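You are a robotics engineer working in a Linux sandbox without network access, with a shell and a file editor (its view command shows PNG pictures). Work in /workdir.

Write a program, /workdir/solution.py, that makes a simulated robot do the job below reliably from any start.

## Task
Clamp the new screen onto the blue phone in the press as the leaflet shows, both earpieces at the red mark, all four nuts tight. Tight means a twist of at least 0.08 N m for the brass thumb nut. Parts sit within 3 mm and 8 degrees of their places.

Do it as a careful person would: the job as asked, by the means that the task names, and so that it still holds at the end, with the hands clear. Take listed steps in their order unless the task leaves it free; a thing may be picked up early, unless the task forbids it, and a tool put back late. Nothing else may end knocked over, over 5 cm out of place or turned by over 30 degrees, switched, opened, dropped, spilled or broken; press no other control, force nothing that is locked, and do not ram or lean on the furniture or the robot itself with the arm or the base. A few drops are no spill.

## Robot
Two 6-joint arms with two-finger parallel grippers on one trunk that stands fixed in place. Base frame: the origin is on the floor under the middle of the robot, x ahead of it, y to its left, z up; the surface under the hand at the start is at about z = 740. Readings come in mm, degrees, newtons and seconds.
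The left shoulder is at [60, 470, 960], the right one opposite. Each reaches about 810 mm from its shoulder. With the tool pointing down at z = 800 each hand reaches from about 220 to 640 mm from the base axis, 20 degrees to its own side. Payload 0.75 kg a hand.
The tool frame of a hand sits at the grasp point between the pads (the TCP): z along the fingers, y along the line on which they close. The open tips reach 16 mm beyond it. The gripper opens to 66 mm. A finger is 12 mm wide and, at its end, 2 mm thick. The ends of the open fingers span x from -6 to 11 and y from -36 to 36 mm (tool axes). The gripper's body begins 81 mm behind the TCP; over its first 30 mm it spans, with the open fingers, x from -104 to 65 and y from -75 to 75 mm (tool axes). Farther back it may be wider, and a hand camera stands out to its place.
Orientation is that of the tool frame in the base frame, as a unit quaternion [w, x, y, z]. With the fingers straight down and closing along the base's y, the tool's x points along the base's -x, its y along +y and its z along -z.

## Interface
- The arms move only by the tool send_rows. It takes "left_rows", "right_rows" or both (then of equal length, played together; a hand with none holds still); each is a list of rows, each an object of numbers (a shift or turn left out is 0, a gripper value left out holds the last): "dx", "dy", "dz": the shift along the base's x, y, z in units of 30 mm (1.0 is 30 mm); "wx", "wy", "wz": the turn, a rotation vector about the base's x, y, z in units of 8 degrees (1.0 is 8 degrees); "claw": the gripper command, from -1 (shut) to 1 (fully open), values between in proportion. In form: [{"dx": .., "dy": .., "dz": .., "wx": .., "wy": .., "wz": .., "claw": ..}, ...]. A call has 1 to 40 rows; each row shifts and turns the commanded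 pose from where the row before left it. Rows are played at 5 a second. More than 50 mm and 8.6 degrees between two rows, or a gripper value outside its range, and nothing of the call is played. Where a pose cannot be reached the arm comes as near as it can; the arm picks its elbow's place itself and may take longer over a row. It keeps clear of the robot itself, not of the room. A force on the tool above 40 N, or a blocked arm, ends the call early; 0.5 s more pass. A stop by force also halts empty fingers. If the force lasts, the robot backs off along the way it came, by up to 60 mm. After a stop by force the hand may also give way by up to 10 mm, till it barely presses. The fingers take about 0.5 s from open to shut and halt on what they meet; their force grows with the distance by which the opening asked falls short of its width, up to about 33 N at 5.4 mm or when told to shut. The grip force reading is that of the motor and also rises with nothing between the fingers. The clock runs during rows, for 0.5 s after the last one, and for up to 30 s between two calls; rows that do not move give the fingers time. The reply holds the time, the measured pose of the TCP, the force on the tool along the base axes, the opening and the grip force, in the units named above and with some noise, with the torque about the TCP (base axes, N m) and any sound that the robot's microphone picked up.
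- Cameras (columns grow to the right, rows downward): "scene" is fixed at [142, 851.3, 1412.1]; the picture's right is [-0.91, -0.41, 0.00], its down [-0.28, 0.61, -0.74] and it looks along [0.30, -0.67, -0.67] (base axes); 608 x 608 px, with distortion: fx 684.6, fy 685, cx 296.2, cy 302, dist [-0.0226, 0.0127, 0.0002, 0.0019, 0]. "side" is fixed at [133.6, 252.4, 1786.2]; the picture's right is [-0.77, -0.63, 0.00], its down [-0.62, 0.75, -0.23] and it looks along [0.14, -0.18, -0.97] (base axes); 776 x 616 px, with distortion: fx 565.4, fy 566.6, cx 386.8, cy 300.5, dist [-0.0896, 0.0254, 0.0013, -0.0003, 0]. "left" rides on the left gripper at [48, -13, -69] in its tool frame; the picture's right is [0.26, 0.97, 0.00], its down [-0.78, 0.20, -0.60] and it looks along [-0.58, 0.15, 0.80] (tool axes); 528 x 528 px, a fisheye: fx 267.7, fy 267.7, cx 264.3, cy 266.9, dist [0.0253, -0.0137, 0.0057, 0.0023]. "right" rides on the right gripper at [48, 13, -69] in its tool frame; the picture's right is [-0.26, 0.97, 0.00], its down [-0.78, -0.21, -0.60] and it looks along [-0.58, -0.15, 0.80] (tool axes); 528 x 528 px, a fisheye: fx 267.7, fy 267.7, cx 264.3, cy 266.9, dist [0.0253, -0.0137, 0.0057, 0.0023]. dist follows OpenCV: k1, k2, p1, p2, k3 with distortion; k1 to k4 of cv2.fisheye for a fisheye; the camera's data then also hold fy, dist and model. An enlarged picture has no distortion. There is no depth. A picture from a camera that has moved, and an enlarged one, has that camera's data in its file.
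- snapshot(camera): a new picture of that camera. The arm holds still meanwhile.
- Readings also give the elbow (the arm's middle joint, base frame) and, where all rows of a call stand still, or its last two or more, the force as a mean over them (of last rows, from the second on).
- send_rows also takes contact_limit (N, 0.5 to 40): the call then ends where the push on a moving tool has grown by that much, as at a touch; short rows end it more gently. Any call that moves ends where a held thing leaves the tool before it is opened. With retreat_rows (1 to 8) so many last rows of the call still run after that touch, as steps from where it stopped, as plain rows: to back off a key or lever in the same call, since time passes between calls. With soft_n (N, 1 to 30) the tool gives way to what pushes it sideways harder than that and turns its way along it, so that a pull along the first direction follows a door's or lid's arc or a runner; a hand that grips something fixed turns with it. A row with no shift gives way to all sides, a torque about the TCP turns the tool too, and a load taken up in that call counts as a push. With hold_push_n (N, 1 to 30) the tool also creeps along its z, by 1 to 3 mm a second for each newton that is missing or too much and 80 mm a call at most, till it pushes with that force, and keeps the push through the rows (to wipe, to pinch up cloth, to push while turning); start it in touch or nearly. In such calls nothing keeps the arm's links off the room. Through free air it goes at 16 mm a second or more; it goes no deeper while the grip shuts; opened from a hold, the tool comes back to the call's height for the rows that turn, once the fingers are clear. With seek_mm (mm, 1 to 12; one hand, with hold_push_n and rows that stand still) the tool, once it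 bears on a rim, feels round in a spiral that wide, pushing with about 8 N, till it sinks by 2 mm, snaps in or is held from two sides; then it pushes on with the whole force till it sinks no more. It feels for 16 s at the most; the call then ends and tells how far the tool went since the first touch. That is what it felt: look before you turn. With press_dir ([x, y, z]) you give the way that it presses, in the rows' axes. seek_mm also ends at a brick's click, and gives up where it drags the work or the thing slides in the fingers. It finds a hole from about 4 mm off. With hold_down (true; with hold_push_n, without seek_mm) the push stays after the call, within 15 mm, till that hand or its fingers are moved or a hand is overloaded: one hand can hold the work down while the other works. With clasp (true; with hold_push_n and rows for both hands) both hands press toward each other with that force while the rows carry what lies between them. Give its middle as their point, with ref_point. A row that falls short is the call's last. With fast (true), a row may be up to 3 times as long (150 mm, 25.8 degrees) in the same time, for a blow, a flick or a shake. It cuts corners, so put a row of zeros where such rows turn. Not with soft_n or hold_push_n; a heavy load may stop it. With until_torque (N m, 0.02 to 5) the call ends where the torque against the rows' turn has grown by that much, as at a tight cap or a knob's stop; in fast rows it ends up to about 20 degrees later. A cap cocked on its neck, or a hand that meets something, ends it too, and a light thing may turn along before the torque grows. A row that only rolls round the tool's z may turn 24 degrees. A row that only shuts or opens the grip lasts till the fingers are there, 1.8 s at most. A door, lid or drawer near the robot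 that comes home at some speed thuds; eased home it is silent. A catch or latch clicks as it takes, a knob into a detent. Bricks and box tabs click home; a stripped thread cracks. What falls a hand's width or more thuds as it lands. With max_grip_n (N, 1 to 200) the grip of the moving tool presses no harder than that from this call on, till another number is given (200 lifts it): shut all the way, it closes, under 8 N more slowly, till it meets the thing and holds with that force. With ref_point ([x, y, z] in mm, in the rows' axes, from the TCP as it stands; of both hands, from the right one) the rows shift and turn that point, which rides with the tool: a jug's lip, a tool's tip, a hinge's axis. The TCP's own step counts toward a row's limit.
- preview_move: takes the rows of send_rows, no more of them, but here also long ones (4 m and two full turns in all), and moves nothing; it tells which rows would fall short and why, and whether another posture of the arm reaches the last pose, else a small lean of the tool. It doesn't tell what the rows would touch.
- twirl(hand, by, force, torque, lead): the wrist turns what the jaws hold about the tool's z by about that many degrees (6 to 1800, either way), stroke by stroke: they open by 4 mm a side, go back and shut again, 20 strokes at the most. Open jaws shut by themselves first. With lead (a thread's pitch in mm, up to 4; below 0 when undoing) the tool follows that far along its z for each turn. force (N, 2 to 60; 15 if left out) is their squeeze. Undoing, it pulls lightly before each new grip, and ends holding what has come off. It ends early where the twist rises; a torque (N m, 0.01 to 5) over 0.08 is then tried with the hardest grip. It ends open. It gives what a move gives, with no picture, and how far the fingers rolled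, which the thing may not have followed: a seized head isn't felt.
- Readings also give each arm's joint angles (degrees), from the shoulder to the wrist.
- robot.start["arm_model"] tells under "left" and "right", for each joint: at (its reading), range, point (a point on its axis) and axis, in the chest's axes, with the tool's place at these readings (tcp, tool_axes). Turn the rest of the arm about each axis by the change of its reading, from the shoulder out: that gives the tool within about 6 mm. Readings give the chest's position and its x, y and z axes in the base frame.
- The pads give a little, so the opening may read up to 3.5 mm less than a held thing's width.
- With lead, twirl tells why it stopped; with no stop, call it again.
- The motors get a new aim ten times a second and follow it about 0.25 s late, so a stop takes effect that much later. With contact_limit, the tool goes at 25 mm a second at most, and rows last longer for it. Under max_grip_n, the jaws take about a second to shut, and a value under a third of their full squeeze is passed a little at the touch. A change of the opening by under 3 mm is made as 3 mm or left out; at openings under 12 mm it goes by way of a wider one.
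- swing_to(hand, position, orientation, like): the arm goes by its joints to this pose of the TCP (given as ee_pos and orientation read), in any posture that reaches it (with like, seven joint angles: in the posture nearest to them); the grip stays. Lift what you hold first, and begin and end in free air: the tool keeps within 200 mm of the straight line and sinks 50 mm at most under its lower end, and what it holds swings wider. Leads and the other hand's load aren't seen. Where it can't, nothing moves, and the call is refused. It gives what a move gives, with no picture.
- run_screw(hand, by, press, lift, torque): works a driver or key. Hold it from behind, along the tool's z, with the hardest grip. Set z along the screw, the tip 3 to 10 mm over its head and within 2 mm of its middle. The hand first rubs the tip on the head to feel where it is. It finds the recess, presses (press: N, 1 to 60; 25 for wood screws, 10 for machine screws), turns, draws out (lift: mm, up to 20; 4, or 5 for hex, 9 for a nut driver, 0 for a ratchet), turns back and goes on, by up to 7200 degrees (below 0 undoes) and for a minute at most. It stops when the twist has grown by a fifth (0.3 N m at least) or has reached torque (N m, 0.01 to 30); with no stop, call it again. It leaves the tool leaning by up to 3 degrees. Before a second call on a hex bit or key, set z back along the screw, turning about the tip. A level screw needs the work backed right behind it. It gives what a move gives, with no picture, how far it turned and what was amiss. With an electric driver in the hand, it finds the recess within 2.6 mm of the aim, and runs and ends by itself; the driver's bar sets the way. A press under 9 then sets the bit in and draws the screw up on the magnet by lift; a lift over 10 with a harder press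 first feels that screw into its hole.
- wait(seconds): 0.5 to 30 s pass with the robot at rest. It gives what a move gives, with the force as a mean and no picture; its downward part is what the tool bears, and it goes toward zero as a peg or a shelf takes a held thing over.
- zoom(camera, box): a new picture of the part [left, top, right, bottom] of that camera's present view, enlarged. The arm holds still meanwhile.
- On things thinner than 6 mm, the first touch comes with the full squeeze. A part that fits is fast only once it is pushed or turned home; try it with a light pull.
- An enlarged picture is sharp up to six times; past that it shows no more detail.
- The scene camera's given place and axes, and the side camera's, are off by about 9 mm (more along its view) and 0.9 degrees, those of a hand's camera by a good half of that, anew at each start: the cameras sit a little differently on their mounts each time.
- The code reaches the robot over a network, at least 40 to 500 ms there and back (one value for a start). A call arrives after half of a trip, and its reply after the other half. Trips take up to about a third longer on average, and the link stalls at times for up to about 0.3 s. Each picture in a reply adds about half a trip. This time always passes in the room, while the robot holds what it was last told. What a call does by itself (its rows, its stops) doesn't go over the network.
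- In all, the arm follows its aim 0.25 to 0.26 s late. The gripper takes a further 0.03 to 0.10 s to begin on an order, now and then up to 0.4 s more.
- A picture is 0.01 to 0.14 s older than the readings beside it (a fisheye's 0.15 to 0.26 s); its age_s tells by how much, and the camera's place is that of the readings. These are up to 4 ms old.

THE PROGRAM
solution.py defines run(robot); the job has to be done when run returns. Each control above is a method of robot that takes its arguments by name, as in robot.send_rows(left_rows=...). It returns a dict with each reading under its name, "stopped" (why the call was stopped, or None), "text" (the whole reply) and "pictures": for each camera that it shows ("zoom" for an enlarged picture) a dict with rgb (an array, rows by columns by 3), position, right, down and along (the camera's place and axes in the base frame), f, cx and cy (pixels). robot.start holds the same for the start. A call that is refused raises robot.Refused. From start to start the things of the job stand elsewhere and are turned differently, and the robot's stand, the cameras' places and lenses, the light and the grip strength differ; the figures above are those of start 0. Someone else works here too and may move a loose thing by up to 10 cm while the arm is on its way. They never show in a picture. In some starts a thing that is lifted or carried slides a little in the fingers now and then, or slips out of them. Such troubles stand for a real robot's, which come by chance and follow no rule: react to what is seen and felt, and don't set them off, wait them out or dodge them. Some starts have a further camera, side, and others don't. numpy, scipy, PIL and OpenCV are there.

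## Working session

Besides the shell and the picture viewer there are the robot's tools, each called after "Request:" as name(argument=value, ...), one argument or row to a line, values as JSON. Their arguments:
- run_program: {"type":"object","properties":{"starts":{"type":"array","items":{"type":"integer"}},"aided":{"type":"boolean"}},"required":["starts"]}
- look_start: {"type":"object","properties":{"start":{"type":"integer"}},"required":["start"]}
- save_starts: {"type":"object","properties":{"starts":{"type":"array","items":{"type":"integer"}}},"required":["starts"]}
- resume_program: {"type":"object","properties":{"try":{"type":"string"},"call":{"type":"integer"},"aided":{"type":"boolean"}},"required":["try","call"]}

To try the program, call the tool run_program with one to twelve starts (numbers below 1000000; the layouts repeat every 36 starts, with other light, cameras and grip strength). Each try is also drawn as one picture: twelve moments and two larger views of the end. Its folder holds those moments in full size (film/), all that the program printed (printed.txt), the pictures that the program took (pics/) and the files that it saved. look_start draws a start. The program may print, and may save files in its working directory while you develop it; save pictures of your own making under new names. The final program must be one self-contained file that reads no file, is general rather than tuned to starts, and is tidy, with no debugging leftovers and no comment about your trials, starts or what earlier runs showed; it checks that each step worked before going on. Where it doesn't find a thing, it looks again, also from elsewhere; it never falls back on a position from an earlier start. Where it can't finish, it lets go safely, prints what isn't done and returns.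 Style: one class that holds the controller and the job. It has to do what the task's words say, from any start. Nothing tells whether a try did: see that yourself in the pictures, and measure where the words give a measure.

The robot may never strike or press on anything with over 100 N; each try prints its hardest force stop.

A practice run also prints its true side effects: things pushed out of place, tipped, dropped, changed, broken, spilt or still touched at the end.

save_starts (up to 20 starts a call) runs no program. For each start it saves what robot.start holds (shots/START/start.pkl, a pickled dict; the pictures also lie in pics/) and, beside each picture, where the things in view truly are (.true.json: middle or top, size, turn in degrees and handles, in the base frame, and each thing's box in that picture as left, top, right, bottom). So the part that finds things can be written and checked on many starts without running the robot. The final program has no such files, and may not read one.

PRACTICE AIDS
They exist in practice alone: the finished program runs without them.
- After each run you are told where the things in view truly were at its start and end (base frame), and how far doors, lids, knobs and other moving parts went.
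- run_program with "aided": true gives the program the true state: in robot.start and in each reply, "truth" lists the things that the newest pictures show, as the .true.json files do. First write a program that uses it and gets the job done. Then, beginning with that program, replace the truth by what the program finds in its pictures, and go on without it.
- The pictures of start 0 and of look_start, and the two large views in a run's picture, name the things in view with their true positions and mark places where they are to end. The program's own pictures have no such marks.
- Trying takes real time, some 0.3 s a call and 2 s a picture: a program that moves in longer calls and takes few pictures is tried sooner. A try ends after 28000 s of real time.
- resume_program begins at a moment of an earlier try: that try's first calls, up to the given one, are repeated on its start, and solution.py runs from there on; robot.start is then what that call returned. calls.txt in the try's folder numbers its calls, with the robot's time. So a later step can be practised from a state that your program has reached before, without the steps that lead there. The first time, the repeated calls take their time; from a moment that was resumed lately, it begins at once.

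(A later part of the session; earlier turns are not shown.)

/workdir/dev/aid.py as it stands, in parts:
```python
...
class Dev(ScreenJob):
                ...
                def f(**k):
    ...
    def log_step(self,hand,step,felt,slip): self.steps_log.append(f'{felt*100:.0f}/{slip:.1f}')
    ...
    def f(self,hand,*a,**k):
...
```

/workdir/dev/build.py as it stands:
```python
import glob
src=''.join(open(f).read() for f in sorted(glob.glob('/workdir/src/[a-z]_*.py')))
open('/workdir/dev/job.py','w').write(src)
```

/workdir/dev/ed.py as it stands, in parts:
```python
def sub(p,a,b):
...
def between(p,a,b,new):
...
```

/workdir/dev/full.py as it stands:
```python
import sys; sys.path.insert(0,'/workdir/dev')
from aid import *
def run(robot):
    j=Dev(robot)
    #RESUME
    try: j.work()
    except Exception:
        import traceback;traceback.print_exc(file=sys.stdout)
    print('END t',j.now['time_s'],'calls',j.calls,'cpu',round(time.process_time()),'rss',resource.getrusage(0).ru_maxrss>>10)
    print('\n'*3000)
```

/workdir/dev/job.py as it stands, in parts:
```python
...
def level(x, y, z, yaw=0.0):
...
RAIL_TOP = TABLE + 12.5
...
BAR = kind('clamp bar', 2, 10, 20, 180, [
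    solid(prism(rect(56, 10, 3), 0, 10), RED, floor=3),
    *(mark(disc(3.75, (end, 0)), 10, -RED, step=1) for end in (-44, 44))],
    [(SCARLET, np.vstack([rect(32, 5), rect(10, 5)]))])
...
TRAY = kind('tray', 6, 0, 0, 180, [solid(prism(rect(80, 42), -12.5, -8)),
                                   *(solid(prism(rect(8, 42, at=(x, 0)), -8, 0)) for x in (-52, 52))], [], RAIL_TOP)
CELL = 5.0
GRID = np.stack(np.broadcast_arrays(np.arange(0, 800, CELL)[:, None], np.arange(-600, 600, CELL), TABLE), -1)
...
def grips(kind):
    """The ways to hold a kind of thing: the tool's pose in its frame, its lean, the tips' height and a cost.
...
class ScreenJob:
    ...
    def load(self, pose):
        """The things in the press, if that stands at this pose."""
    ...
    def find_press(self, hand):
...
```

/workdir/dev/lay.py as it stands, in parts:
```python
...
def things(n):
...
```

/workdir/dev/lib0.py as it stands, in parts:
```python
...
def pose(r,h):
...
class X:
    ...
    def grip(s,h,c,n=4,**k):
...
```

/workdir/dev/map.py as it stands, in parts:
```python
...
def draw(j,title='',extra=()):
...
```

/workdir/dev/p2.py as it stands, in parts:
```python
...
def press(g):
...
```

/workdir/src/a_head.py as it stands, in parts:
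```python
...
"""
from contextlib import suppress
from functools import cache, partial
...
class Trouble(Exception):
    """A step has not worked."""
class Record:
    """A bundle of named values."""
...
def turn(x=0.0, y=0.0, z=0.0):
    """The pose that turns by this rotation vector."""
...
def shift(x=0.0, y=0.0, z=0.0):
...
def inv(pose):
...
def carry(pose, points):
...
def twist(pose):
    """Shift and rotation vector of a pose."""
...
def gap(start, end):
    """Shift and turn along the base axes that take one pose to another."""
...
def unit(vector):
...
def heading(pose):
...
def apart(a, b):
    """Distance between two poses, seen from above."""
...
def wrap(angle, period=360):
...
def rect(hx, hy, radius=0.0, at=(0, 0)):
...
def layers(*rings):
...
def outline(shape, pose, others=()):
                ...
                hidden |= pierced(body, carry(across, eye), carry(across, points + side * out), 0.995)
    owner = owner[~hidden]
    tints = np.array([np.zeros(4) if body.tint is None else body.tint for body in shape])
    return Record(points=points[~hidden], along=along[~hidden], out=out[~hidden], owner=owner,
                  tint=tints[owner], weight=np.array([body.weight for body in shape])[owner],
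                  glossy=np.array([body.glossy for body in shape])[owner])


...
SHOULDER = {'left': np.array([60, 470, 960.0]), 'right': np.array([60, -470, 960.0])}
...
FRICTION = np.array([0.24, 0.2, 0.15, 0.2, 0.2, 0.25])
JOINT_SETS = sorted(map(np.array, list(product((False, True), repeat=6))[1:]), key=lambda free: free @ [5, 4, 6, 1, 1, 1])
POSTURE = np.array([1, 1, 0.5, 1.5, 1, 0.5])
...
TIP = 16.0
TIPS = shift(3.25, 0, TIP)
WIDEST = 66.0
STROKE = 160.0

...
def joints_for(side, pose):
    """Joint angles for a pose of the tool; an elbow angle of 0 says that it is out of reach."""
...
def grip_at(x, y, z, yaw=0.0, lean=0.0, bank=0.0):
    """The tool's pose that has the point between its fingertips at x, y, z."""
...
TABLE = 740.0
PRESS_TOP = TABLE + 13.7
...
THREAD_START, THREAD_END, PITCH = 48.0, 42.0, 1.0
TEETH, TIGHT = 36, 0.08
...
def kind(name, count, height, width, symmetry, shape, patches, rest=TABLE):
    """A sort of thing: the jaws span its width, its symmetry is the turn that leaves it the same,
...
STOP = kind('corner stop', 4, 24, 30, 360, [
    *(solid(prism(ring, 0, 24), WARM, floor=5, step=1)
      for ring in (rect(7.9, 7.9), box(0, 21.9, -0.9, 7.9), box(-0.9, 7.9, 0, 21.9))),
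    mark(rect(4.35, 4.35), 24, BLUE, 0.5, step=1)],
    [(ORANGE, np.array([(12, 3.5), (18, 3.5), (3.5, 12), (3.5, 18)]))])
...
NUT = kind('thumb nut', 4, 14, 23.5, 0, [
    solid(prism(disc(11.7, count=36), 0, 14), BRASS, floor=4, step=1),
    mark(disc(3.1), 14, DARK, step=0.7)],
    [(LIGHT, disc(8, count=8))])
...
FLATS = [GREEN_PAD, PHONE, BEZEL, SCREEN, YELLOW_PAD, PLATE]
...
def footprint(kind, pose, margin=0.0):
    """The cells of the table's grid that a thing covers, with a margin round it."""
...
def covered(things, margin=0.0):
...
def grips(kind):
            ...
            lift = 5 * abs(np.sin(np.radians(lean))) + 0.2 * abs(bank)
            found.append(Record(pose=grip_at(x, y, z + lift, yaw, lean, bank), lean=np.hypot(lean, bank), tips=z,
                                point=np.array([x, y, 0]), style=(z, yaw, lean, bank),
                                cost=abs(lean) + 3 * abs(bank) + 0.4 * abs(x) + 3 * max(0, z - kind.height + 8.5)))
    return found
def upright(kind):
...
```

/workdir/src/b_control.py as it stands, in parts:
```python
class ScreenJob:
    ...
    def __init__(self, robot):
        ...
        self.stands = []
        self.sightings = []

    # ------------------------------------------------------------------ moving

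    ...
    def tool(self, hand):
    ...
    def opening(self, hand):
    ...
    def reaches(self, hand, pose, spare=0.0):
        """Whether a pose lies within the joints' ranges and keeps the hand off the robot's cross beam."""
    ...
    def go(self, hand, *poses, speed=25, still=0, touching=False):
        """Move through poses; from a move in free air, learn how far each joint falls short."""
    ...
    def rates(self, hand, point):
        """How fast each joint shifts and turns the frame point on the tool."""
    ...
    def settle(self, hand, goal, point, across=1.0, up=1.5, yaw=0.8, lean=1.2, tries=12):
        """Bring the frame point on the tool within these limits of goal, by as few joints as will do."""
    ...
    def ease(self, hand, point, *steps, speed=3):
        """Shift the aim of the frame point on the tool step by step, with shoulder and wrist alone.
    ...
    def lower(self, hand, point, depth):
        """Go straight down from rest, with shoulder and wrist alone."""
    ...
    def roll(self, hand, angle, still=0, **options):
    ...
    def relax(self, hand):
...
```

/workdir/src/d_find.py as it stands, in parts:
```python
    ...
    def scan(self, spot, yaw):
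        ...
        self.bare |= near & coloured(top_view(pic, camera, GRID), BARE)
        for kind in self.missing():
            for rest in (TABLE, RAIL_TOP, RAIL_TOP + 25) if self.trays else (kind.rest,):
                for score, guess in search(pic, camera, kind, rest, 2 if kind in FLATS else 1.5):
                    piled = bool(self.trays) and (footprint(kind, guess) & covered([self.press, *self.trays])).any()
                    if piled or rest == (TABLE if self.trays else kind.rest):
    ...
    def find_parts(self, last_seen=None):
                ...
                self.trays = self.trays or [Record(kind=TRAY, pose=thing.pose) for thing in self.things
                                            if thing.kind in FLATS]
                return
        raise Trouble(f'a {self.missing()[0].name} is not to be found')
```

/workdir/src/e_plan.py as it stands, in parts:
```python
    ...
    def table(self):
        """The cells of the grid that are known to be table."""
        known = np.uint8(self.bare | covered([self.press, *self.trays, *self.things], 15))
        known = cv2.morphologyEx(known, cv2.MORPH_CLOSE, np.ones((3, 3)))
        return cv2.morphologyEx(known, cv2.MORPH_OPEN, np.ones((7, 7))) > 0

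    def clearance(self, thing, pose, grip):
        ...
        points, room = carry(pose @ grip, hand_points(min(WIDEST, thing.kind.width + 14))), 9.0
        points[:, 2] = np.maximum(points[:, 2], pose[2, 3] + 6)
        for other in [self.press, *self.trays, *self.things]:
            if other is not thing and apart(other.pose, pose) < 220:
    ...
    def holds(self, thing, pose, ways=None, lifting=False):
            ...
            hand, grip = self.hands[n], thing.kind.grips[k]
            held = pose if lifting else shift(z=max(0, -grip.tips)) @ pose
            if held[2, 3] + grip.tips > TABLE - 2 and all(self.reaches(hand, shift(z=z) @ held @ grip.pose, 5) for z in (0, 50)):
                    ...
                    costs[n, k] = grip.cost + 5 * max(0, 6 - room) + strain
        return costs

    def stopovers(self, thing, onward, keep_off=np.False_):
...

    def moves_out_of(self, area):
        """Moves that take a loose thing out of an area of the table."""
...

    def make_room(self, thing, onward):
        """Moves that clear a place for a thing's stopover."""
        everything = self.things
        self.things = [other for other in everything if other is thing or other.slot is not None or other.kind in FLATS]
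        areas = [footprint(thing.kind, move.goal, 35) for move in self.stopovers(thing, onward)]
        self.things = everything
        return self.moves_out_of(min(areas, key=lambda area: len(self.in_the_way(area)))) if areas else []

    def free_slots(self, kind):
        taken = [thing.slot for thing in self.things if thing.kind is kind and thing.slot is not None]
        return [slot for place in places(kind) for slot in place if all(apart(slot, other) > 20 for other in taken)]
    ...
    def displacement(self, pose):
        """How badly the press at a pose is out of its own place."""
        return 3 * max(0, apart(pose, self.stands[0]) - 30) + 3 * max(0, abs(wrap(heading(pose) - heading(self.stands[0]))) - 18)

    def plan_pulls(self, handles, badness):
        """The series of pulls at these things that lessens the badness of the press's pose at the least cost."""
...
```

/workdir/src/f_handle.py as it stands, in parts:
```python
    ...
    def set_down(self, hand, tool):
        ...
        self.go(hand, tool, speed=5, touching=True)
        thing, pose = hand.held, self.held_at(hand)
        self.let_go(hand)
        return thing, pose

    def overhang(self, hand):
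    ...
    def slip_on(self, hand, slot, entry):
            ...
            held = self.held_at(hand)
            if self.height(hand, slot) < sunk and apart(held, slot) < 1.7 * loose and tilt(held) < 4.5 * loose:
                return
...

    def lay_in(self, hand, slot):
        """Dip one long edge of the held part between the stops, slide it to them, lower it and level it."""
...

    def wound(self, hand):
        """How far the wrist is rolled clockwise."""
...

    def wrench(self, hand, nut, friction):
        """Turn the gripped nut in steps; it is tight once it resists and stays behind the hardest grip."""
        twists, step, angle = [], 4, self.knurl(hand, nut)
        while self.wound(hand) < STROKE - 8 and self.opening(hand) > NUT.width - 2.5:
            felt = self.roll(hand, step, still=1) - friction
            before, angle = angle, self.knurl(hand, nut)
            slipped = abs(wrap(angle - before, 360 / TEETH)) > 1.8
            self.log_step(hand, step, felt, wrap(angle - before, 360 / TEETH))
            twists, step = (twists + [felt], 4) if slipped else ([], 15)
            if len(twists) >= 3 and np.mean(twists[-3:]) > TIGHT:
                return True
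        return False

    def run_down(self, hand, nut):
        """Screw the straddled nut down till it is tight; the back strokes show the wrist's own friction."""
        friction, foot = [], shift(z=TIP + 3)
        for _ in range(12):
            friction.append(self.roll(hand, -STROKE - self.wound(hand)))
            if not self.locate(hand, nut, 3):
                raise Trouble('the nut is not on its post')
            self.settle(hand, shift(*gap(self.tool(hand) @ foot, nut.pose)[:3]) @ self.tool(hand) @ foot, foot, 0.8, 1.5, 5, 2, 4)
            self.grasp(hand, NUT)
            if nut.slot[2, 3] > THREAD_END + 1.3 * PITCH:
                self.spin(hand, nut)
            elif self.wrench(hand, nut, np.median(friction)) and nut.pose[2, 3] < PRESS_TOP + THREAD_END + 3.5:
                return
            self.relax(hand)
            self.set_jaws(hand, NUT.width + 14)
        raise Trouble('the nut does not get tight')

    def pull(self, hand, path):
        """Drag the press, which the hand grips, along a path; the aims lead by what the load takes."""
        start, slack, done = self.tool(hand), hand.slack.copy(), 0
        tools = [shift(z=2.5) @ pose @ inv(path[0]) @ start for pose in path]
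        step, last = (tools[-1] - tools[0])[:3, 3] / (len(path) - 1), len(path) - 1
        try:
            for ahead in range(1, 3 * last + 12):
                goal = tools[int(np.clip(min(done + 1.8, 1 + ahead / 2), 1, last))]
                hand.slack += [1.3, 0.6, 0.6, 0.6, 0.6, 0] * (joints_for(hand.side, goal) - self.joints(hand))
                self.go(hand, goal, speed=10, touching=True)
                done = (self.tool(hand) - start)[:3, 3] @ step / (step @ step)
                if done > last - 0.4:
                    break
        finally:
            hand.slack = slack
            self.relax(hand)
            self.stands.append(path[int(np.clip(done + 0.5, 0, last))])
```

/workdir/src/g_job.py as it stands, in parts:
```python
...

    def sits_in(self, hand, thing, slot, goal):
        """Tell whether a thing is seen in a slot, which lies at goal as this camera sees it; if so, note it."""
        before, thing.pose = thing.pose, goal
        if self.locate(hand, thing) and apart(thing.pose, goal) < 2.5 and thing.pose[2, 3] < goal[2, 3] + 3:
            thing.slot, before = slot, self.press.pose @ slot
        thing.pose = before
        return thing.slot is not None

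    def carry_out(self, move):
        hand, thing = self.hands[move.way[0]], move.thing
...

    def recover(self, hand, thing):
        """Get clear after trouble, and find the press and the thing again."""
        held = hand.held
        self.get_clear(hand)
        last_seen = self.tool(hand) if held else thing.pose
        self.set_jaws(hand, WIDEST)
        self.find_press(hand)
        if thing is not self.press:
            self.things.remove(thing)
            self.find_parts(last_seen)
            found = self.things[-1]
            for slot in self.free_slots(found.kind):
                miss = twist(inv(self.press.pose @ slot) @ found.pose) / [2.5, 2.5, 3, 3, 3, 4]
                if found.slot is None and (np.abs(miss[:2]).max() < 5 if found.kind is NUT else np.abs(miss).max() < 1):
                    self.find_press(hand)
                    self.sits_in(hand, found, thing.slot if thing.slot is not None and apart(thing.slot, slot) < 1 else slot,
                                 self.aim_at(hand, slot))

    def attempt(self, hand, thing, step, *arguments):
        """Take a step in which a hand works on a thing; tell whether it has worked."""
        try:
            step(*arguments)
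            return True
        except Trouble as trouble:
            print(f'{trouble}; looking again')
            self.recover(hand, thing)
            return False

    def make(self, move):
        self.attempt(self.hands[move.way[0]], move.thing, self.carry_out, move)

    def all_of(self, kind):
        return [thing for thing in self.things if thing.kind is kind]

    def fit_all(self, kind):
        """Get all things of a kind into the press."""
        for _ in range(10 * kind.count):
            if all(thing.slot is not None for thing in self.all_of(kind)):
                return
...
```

```bash
cd /workdir; cp -r src src_049; cat > /tmp/e.py <<'E'
from ed import *
# ---- head
sub('a_head.py',"JOINT_SETS =","GIVE = np.array([0.69, 0.3, 0.28, 1.2, 1.2, 0]) * 180 / np.pi / 1000\nJOINT_SETS =")
sub('a_head.py',"""            found.append(Record(pose=grip_at(x, y, z + lift, yaw, lean, bank), lean=np.hypot(lean, bank), tips=z,
                                point=np.array([x, y, 0]), style=(z, yaw, lean, bank),
""","""            found.append(Record(pose=grip_at(x, y, z + lift, yaw, lean, bank), laid=grip_at(x, y, z + lift, yaw, lean),
                                lean=np.hypot(lean, bank), tips=z, point=np.array([x, y, 0]), style=(z, yaw, lean, bank),
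""")
sub('a_head.py',"from contextlib import suppress","from collections import Counter\nfrom contextlib import suppress")
sub('a_head.py',"""    owner = owner[~hidden]
""","""    owner = owner[~hidden]
""")
sub('a_head.py',"out=out[~hidden], owner=owner,\n                  tint=tints[owner], weight=np.array([body.weight for body in shape])[owner],",
    "out=out[~hidden], tint=tints[owner],\n                  weight=np.array([body.weight for body in shape])[owner],")
sub('b_control.py',"        self.sightings = []\n","        self.sightings = []\n        self.failures = Counter()\n")
# ---- planning
sub('e_plan.py',"""        known = np.uint8(self.bare | covered([self.press, *self.trays, *self.things], 15))
        known = cv2.morphologyEx(known, cv2.MORPH_CLOSE, np.ones((3, 3)))
""","""        known = cv2.morphologyEx(np.uint8(self.bare), cv2.MORPH_CLOSE, np.ones((3, 3)))
""")
sub('e_plan.py',"""        points[:, 2] = np.maximum(points[:, 2], pose[2, 3] + 6)
""","""        if points[:, 2].min() < TABLE - 3:
            return 0.0
        points[:, 2] = np.maximum(points[:, 2], pose[2, 3] + 6)
""")
between('e_plan.py',"            held = pose if lifting else","        return costs\n",
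"""            held, tool = (pose, grip.pose) if lifting else (shift(z=max(0, -grip.tips)) @ pose, grip.laid)
            if all(self.reaches(hand, shift(z=z) @ held @ tool, 5) for z in (0, 50)):
                room, joints = self.clearance(thing, held, tool), joints_for(hand.side, held @ tool)
                strain = max(0, 45 - joints[2]) + max(0, 35 - joints[4]) + max(0, abs(joints[5]) - 140) / 3
                doubt = 30 * lifting * max(0, self.failures[thing.kind.name, n, k] - 1)
                if room > 1:
                    costs[n, k] = grip.cost + 5 * max(0, 6 - room) + strain + doubt
""")
between('e_plan.py',"    def make_room(","    def free_slots",
'''    def make_room(self, thing, onward):
        """Moves that let the hand get at a thing, and clear a place for its stopover."""
        hemmed = footprint(thing.kind, thing.pose, 45) & (not self.holds(thing, thing.pose, lifting=True))
        everything = self.things
        self.things = [other for other in everything if other is thing or other.slot is not None or other.kind in FLATS]
        areas = [footprint(thing.kind, move.goal, 35) | hemmed for move in self.stopovers(thing, onward)]
        self.things = everything
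        return self.moves_out_of(min(areas, key=lambda area: len(self.in_the_way(area))), thing) if areas else []

''')
between('e_plan.py',"    def moves_out_of(","    def make_room(",
'''    def moves_out_of(self, area, spared=None):
        """Moves that take a loose thing out of an area of the table."""
        keep_off = cv2.dilate(np.uint8(area), np.ones((9, 9))) > 0
        choices = (self.stopovers(thing, upright(thing.kind), keep_off) for thing in self.in_the_way(area)
                   if thing is not spared)
        return next(filter(None, choices), [])

''')
between('e_plan.py',"        return 3 * max(0, apart(pose, self.stands[0]) - 30)","    def plan_pulls",
'''        away, turned = apart(pose, self.stands[0]), abs(wrap(heading(pose) - heading(self.stands[0])))
        return away / 4 + 3 * max(0, away - 36) + 3 * max(0, turned - 18)

''')
# ---- finding
sub('d_find.py',"(footprint(kind, guess) & covered([self.press, *self.trays])).any()","(footprint(kind, guess) & occupied).any()")
sub('d_find.py',"        for kind in self.missing():\n            for rest","        occupied = covered([self.press, *self.trays, *self.things])\n        for kind in self.missing():\n            for rest")
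sub('d_find.py',"""                                            if thing.kind in FLATS]
""","""                                            if thing.kind in FLATS]
                self.bare |= covered([self.press, *self.trays, *self.things], 15)
""")
# ---- handling
sub('f_handle.py',"apart(held, slot) < 1.7 * loose and","apart(held, slot) < 4 and")
between('f_handle.py',"    def lay_in(","    def wound(",
'''    def dip(self, hand, slot, rim):
        """Dip one long edge of the held part between the stops, slide it to them, lower it and level it."""
        inward, side = np.sign(carry(inv(slot), SHOULDER[hand.side])[:2])
        edge, first, bottom = shift(y=29 * side), min(4, rim), rim - self.overhang(hand)

        def dipped(y, depth, roll):
            return slot @ shift(0.3 * inward, side * y, rim - depth) @ turn(x=-side * roll) @ inv(edge)

        self.go(hand, *(dipped(19, depth, 12) @ inv(hand.hold) for depth in (-20, -6)), speed=8)
        self.settle(hand, dipped(19, -6, 12) @ edge, hand.hold @ edge, 0.8, 2, 0.5)
        self.steer(hand, dipped(19, first, 12), *(dipped(30.5, first, roll) for roll in (12, 8, 5)))
        self.settle(hand, dipped(30, first, 5) @ edge, hand.hold @ edge, 0.5, 1.5, 0.5, tries=8)
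        depth = np.clip(bottom, first, 12)
        self.lower(hand, hand.hold, depth - first)
        self.steer(hand, dipped(29.5, depth, 0), dipped(29, bottom + 0.5, 0), speed=3)

    def lay_in(self, hand, slot):
        """Lay the held part between the stops; where an end stays on top of them, try again farther from it."""
        rim = self.press.pose[2, 3] + STOP.height - slot[2, 3]
        for _ in range(3):
            self.dip(hand, slot, rim)
            for _ in range(3):
                self.check_hold(hand)
                corners = carry(inv(slot) @ self.held_at(hand), layers((rect(60, 27), 0)))
                if corners[:, 2].max() < max(1.2, min(rim - 2, self.overhang(hand) + 5)):
                    return
                away = -unit(corners[:, 2] @ np.sign(corners[:, :2]))
                self.ease(hand, hand.hold, (*gap(self.held_at(hand), slot @ shift(*2 * away))[:2], 0))
                self.wiggle(hand, 2.5, 1)
            self.check_hold(hand)
            self.steer(hand, shift(z=rim + 8) @ self.held_at(hand))
            slot = slot @ shift(*1.2 * away)
        raise Trouble(f'the {hand.held.kind.name} does not go between the stops')

''')
between('f_handle.py',"    def wrench(","@@END@@" if 0 else "    def pull(",
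'''    def wrench(self, hand, nut, friction):
        """Turn the gripped nut in steps; it is tight once it resists and stays behind the hardest grip."""
        twists, step, angle = [], SMALL_STEP, self.knurl(hand, nut)
        while self.wound(hand) < STROKE - 8 and self.opening(hand) > NUT.width - 2.5:
            felt = self.roll(hand, step, still=1) - friction
            before, angle = angle, self.knurl(hand, nut)
            lag, ahead = (abs(wrap(angle - before + turned, 360 / TEETH)) for turned in (0, step))
            self.log_step(hand, step, felt, wrap(angle - before, 360 / TEETH))
            twists = twists + [felt] if step == SMALL_STEP and ahead < 1.8 else []
            step = SMALL_STEP if lag > 1.8 or felt > 1.5 * TIGHT else BIG_STEP
            if len(twists) >= 3 and np.mean(twists[-3:]) > TIGHT:
                return True
        return False

    def centre(self, hand, nut, across):
        """Bring the tool's axis onto that of the straddled nut."""
        foot = self.tool(hand) @ shift(z=TIP + 3)
        self.settle(hand, shift(*gap(foot, nut.pose)[:3]) @ foot, shift(z=TIP + 3), across, 1.5, 5, 2, 4)

    def run_down(self, hand, nut):
        """Screw the straddled nut down till it is tight; the back strokes show the wrist's own friction."""
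        friction = []
        for _ in range(12):
            self.set_jaws(hand, NUT.width + 24)
            self.centre(hand, nut, 3)
            friction.append(self.roll(hand, -STROKE - self.wound(hand)))
            if not self.locate(hand, nut, 3):
                raise Trouble('the nut is not on its post')
            self.centre(hand, nut, 0.8)
            self.grasp(hand, NUT)
            if nut.slot[2, 3] > THREAD_END + 1.3 * PITCH:
                self.spin(hand, nut)
            elif self.wrench(hand, nut, np.median(friction)) and nut.pose[2, 3] < PRESS_TOP + THREAD_END + 3.5:
                return
            self.relax(hand)
        raise Trouble('the nut does not get tight')

''')
s=open('/workdir/src/f_handle.py').read()
s=s[:s.index("    def pull(")]+'''    def pull(self, hand, path):
        """Drag the gripped press along a path, with a limited force that slants upward to ease the friction."""
        start, slack, done = self.tool(hand), hand.slack.copy(), 0
        tools, last = [pose @ inv(path[0]) @ start for pose in path], len(path) - 1
        step = gap(start, tools[-1])[:3] / last
        force = 5 * unit(step[:2])
        try:
            for ahead in range(2 * last + 10):
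                goal = tools[int(np.clip(min(done + 1.6, 1 + ahead / 2), 1, last))]
                miss = gap(self.tool(hand), goal)
                force += 0.2 * miss[:2]
                force *= min(1, 14 / np.linalg.norm(force))
                lift = 0.85 * np.linalg.norm(force) + miss[2]
                hand.slack = slack + GIVE * (np.r_[force, lift] @ self.rates(hand, TIPS)[:3])
                self.go(hand, goal, speed=10, touching=True)
                done = gap(start, self.tool(hand))[:3] @ step / (step @ step)
                if done > last - 0.4:
                    break
        finally:
            hand.slack = slack
            self.stands.append(path[int(np.clip(done + 0.5, 0, last))])
        self.go(hand, shift(z=start[2, 3] - self.tool(hand)[2, 3]) @ self.tool(hand), speed=10, touching=True)

'''
open('/workdir/src/f_handle.py','w').write(s)
sub('a_head.py',"STROKE = 160.0","STROKE, BIG_STEP, SMALL_STEP = 160.0, 15, 4")
sub('f_handle.py','''        thing, pose = hand.held, self.held_at(hand)
        self.let_go(hand)
        return thing, pose
''','''        self.let_go(hand)
''')
# ---- job
between('g_job.py',"    def sits_in(","    def carry_out(",
'''    def sits_in(self, hand, thing, slot, goal):
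        """Tell whether a thing is seen in a slot, which lies at goal as this camera sees it; if so, note it."""
        before, thing.pose = thing.pose, goal
        seated = (self.locate(hand, thing) and thing.pose[2, 3] < goal[2, 3] + 3
                  and apart(thing.pose, goal) < (2.5 if thing.kind in FLATS else 5))
        thing.pose, thing.slot = (self.press.pose @ slot, slot) if seated else (before, None)
        return seated

''')
between('g_job.py',"    def recover(","    def all_of(",
'''    def recover(self, hand, thing):
        """Get clear after trouble, and find the press and the thing again."""
        held = hand.held
        self.get_clear(hand)
        last_seen = self.tool(hand) if held else thing.pose
        self.set_jaws(hand, WIDEST)
        self.find_press(hand)
        if thing is self.press or thing.slot is not None and self.sits_in(hand, thing, thing.slot, self.aim_at(hand, thing.slot)):
            return
        self.things = [other for other in self.things if other is not thing]
        self.find_parts(last_seen)
        found = self.things[-1]
        for slot in self.free_slots(found.kind):
            miss = twist(inv(self.press.pose @ slot) @ found.pose) / [2.5, 2.5, 3, 3, 3, 4]
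            if np.abs(miss[:2]).max() < 5 if found.kind is NUT else np.abs(miss).max() < 1:
                self.find_press(hand)
                self.sits_in(hand, found, slot, self.aim_at(hand, slot))
                return

    def attempt(self, hand, thing, step, *arguments):
        """Take a step in which a hand works on a thing; tell whether it has worked."""
        try:
            step(*arguments)
            return True
        except Trouble as trouble:
            print(f'{trouble}; looking again')
        try:
            self.recover(hand, thing)
        except Trouble as trouble:
            print(f'{trouble}; looking again')
            self.recover(hand, thing)
        return False

    def make(self, move):
        if not self.attempt(self.hands[move.way[0]], move.thing, self.carry_out, move):
            self.failures[move.thing.kind.name, *move.way] += 1

''')
E
PYTHONPATH=dev python3 /tmp/e.py; cat dev/ed.py; python3 --version; python3 dev/build.py; python3 -c "
import sys;sys.path.insert(0,'dev');import job"
```

```text
def sub(p,a,b):
    p='/workdir/src/'+p if '/' not in p else p
    s=open(p).read();assert a in s,(p,a);open(p,'w').write(s.replace(a,b))
def between(p,a,b,new):
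    p='/workdir/src/'+p if '/' not in p else p
    s=open(p).read();i=s.index(a);k=s.index(b,i) if b else len(s);open(p,'w').write(s[:i]+new+s[k:])
Python 3.13.15
```

```bash
cd /workdir; cat > /tmp/e.py <<'E'
from ed import *
sub('g_job.py',"self.failures[move.thing.kind.name, *move.way]","self.failures[(move.thing.kind.name, *move.way)]")
between('f_handle.py',"            lag, ahead =","            if len(twists)",
'''            behind = (before - angle) % (360 / TEETH)
            self.log_step(hand, step, felt, behind)
            twists = twists + [felt] if step == SMALL_STEP and abs(behind - step) < 1.8 else []
            step = SMALL_STEP if abs(wrap(behind, 360 / TEETH)) > 1.8 or felt > 1.5 * TIGHT else BIG_STEP
''')
E
PYTHONPATH=dev python3 /tmp/e.py; python3 dev/build.py
cat > dev/plansim.py <<'E'
"""Planner-only runs on real and on made-up layouts."""
import sys,glob,time;sys.path.insert(0,'/workdir/dev')
from map import *
RUNS=['045_start0','045_start2']+[f'049_start{k}' for k in (1,3,4,5,6,8,9,10,11,12,13,16)]
class Sim(ScreenJob):
    def make(s,m):
        g=m.thing.kind.grips[m.way[1]];s.log.append(f"{m.thing.kind.name.split()[-1][:4]}{'LR'[m.way[0]]}{m.cost:.0f}"+('' if m.slot is not None else '>')+(f'/{g.lean:.0f}' if g.lean>20 else ''))
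        s.worst=max(s.worst,m.cost)
        m.thing.slot=m.slot;m.thing.pose=s.press.pose@m.slot if m.slot is not None else level(*m.goal[:2,3]+s.rng.normal(0,1.5,2),TABLE,heading(m.goal))
    def attempt(s,hand,thing,step,*a):
        if thing is s.press:
            P=a[0].path[-1];P=level(*P[:2,3]+s.rng.normal(0,4,2),PRESS_TOP,heading(P)+s.rng.normal(0,2.5));s.stands.append(P);s.press.pose=P
            for t in s.things:
                if t.slot is not None: t.pose=P@t.slot
            s.log.append(f'PULL{hand.side[0]}({P[0,3]:.0f},{P[1,3]:.0f},{heading(P):.0f})')
        else: thing.slot=level(*thing.slot[:2,3],THREAD_END);thing.pose=s.press.pose@thing.slot
def layout(n):
    rng=np.random.default_rng(n);r=RUNS[n%len(RUNS)]
    j=Sim(Record(start={}));load(j,min(glob.glob(f'/workdir/runs/{r}/c*.pkl'),key=lambda f:int(f.split('/c')[-1][:-4])))
    j.rng=rng;j.log=[];j.worst=0;j.failures=Counter();j.stands=j.stands[:1]
    j.bare|=covered([j.press,*j.trays,*j.things],15)
    if n<len(RUNS): return j
    front=GRID[np.argmax(j.table()[:,120]),0,0];P=j.press.pose
    c=np.array([rng.uniform(415,572),rng.uniform(-45,115)]);d=np.rint((c-P[:2,3])/CELL).astype(int)
    j.bare=np.roll(j.bare,d,(0,1));front+=d[0]*CELL
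    j.bare[GRID[...,0]<185]=False
    j.press.pose=j.stands[0]=level(*c,PRESS_TOP,rng.uniform(-10,10)+180*(rng.random()<.15))
    while True:
        j.trays=[];flats=[]
        for s,ks in((1,FLATS[:3]),(-1,FLATS[3:])):
            T=level(c[0]+rng.uniform(25,95),c[1]+s*rng.uniform(205,275),RAIL_TOP,rng.uniform(-16,16))
            for k,y in zip(ks,(86,0,-86)):
                p=T@shift(y=y);flats.append(Record(kind=k,pose=p,slot=None));j.trays.append(Record(kind=TRAY,pose=p))
        if not (covered(j.trays)&covered([j.press],6)).any(): break
    j.things=flats;j.bare|=covered([j.press,*j.trays],20);tab=j.table()
    for k,(y0,y1) in[(BAR,(-420,110))]*2+[(STOP,(-90,380))]*4+[(NUT,(-400,0))]*4:
        while True:
            t=Record(kind=k,pose=level(rng.uniform(max(front,200)+20,c[0]+10),c[1]+rng.uniform(y0,y1),TABLE,rng.uniform(-180,180)),slot=None)
            if tab[footprint(k,t.pose,5)].all() and not (footprint(k,t.pose,22)&covered([j.press,*j.trays,*j.things])).any(): break
        j.things.append(t)
    return j
def one(n):
    j=layout(n);t=time.process_time();P=j.press.pose;res='ok';im=draw(j,str(n))
    try:
        j.shift_press([j.press],j.awkwardness)
        for _,s in j.steps()[1:]: s()
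    except Trouble as e: res='FAIL '+str(e)
    cv2.imwrite(f'/tmp/sim{n}.png',np.hstack([im,draw(j)]))
    d=apart(j.press.pose,j.stands[0])
    return f"{n} {res} ({P[0,3]:.0f},{P[1,3]:.0f},{heading(P):.0f}) moves {len(j.log)} worst {j.worst:.0f} back {d:.0f} cpu {time.process_time()-t:.0f}: "+' '.join(l for l in j.log if 'v' in sys.argv or 'PULL' in l or '>' in l or '/' in l)
if __name__=='__main__':
    from multiprocessing import Pool
    N=[]
    for a in sys.argv[1].split(','): N+=range(int(a.split('-')[0]),int(a.split('-')[-1])+1)
    with Pool(2) as p:
        for r in p.imap(one,N): print(r,flush=True)
E
export OMP_NUM_THREADS=1 OPENBLAS_NUM_THREADS=1; time python3 dev/plansim.py 0-13
```

```text
0 ok (371,160,7) moves 25 worst 109 back 3 cpu 50: barL109>/28 nutR47> nutR47> PULLl(369,101,14) PULLl(341,69,20) screR78/21 barR66/21 nutR42> nutR43> PULLl(365,122,8) PULLl(370,156,21)
1 ok (490,33,-2) moves 24 worst 55 back 10 cpu 51: stopR47> nutL44> PULLl(441,66,8) PULLl(393,36,-4) PULLl(380,24,-5) nutR46> PULLl(428,64,5) PULLl(485,42,-1)
2 ok (460,51,177) moves 24 worst 197 back 30 cpu 71: nutR41> nutR41> PULLl(417,25,-171) PULLl(369,35,170) stopL72/28 screR197>/42 nutR45> nutR42> PULLl(431,53,178)
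3 ok (565,91,-8) moves 32 worst 159 back 5 cpu 83: stopL54> stopL48> barL49> PULLl(506,121,3) PULLl(488,141,-6) PULLl(436,107,3) nutR43> screR159>/21 padR85> platR50> barR85/28 nutR42> nutR45> nutR42> nutR46> PULLl(495,89,-1) PULLl(560,91,-9)
4 ok (468,52,-10) moves 24 worst 72 back 9 cpu 48: barR47> nutR41> PULLl(411,63,-30) PULLl(381,6,-17) stopL72/28 nutR48> nutR42> PULLl(399,68,-6) PULLl(463,44,-4)
5 ok (502,-7,2) moves 24 worst 92 back 10 cpu 61: stopL46> stopL47> PULLl(454,24,10) PULLr(400,18,-4) stopL58/21 bezeL81/21 nutR92>/21 nutR92>/21 PULLr(461,-11,-8) PULLr(496,-15,-8)
6 ok (532,49,0) moves 26 worst 144 back 12 cpu 58: stopL48> nutR41> nutL41> screR144>/28 PULLl(480,20,-9) PULLl(423,-14,2) PULLl(405,1,8) stopL71/21 bezeL86/21 nutR81> PULLl(457,39,14) PULLl(522,41,7)
7 ok (468,-1,-7) moves 24 worst 104 back 3 cpu 44: stopL48> PULLl(435,1,3) nutR41> PULLr(409,4,-10) stopL104> stopL82/28 nutR53> nutR42> PULLr(469,1,-12)
8 ok (491,108,4) moves 26 worst 107 back 9 cpu 50: barR49> PULLl(430,116,13) PULLl(389,64,8) PULLl(379,66,16) screR75/21 padR71/21 barR107> barR73/28 nutR47> nutR41> nutR46> PULLl(424,109,8) PULLl(483,111,6)
9 ok (422,52,2) moves 22 worst 62 back 1 cpu 46: nutR46> nutR44> PULLl(400,20,0) stopL62/21 nutR48> nutR45> PULLl(421,53,-2)
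10 ok (437,55,-4) moves 24 worst 121 back 18 cpu 50: stopR48> stopL49> barL121> PULLl(389,27,9) PULLl(375,9,9) nutR47> nutR53> PULLl(423,43,-1)
11 ok (431,17,2) moves 19 worst 76 back 32 cpu 38: PULLr(399,16,-5) nutR54> nutR76>
12 ok (540,-20,-1) moves 27 worst 151 back 22 cpu 73: stopL47> stopL46> barR47> PULLr(489,6,-14) PULLl(438,-24,-5) PULLl(400,-5,0) stopL72/28 bezeL151>/28 screR111/28 nutR77> nutR87> PULLr(458,-28,7) PULLr(520,-30,8)
13 ok (504,105,2) moves 27 worst 77 back 12 cpu 58: barL58> nutR43> nutR43> PULLl(462,136,-12) PULLl(410,107,-4) PULLl(366,62,1) screR77/21 padR74/21 nutR43> nutR41> nutR45> PULLl(428,92,10) PULLl(494,100,11)
real	6m38.614s
user	13m2.156s
sys	0m0.203s
```

```bash
cd /workdir; ls; wc -l src/*.py dev/job.py; cat dev/mk.sh
```

```text
dev
pics
runs
shots
solution.py
src
src_049
start0
   584 src/a_head.py
   207 src/b_control.py
   122 src/c_look.py
    54 src/d_find.py
   158 src/e_plan.py
   238 src/f_handle.py
   182 src/g_job.py
  1545 dev/job.py
  3090 total
#!/bin/bash
# mk.sh [RUNDIR STATE [CALL]]
cd /workdir; python3 dev/build.py
if [ -n "$1" ]; then sed "s|#RESUME|j.resume('/workdir/runs/$1/$2.pkl',${3:-None})|" dev/full.py > solution.py; else cp dev/full.py solution.py; fi
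```

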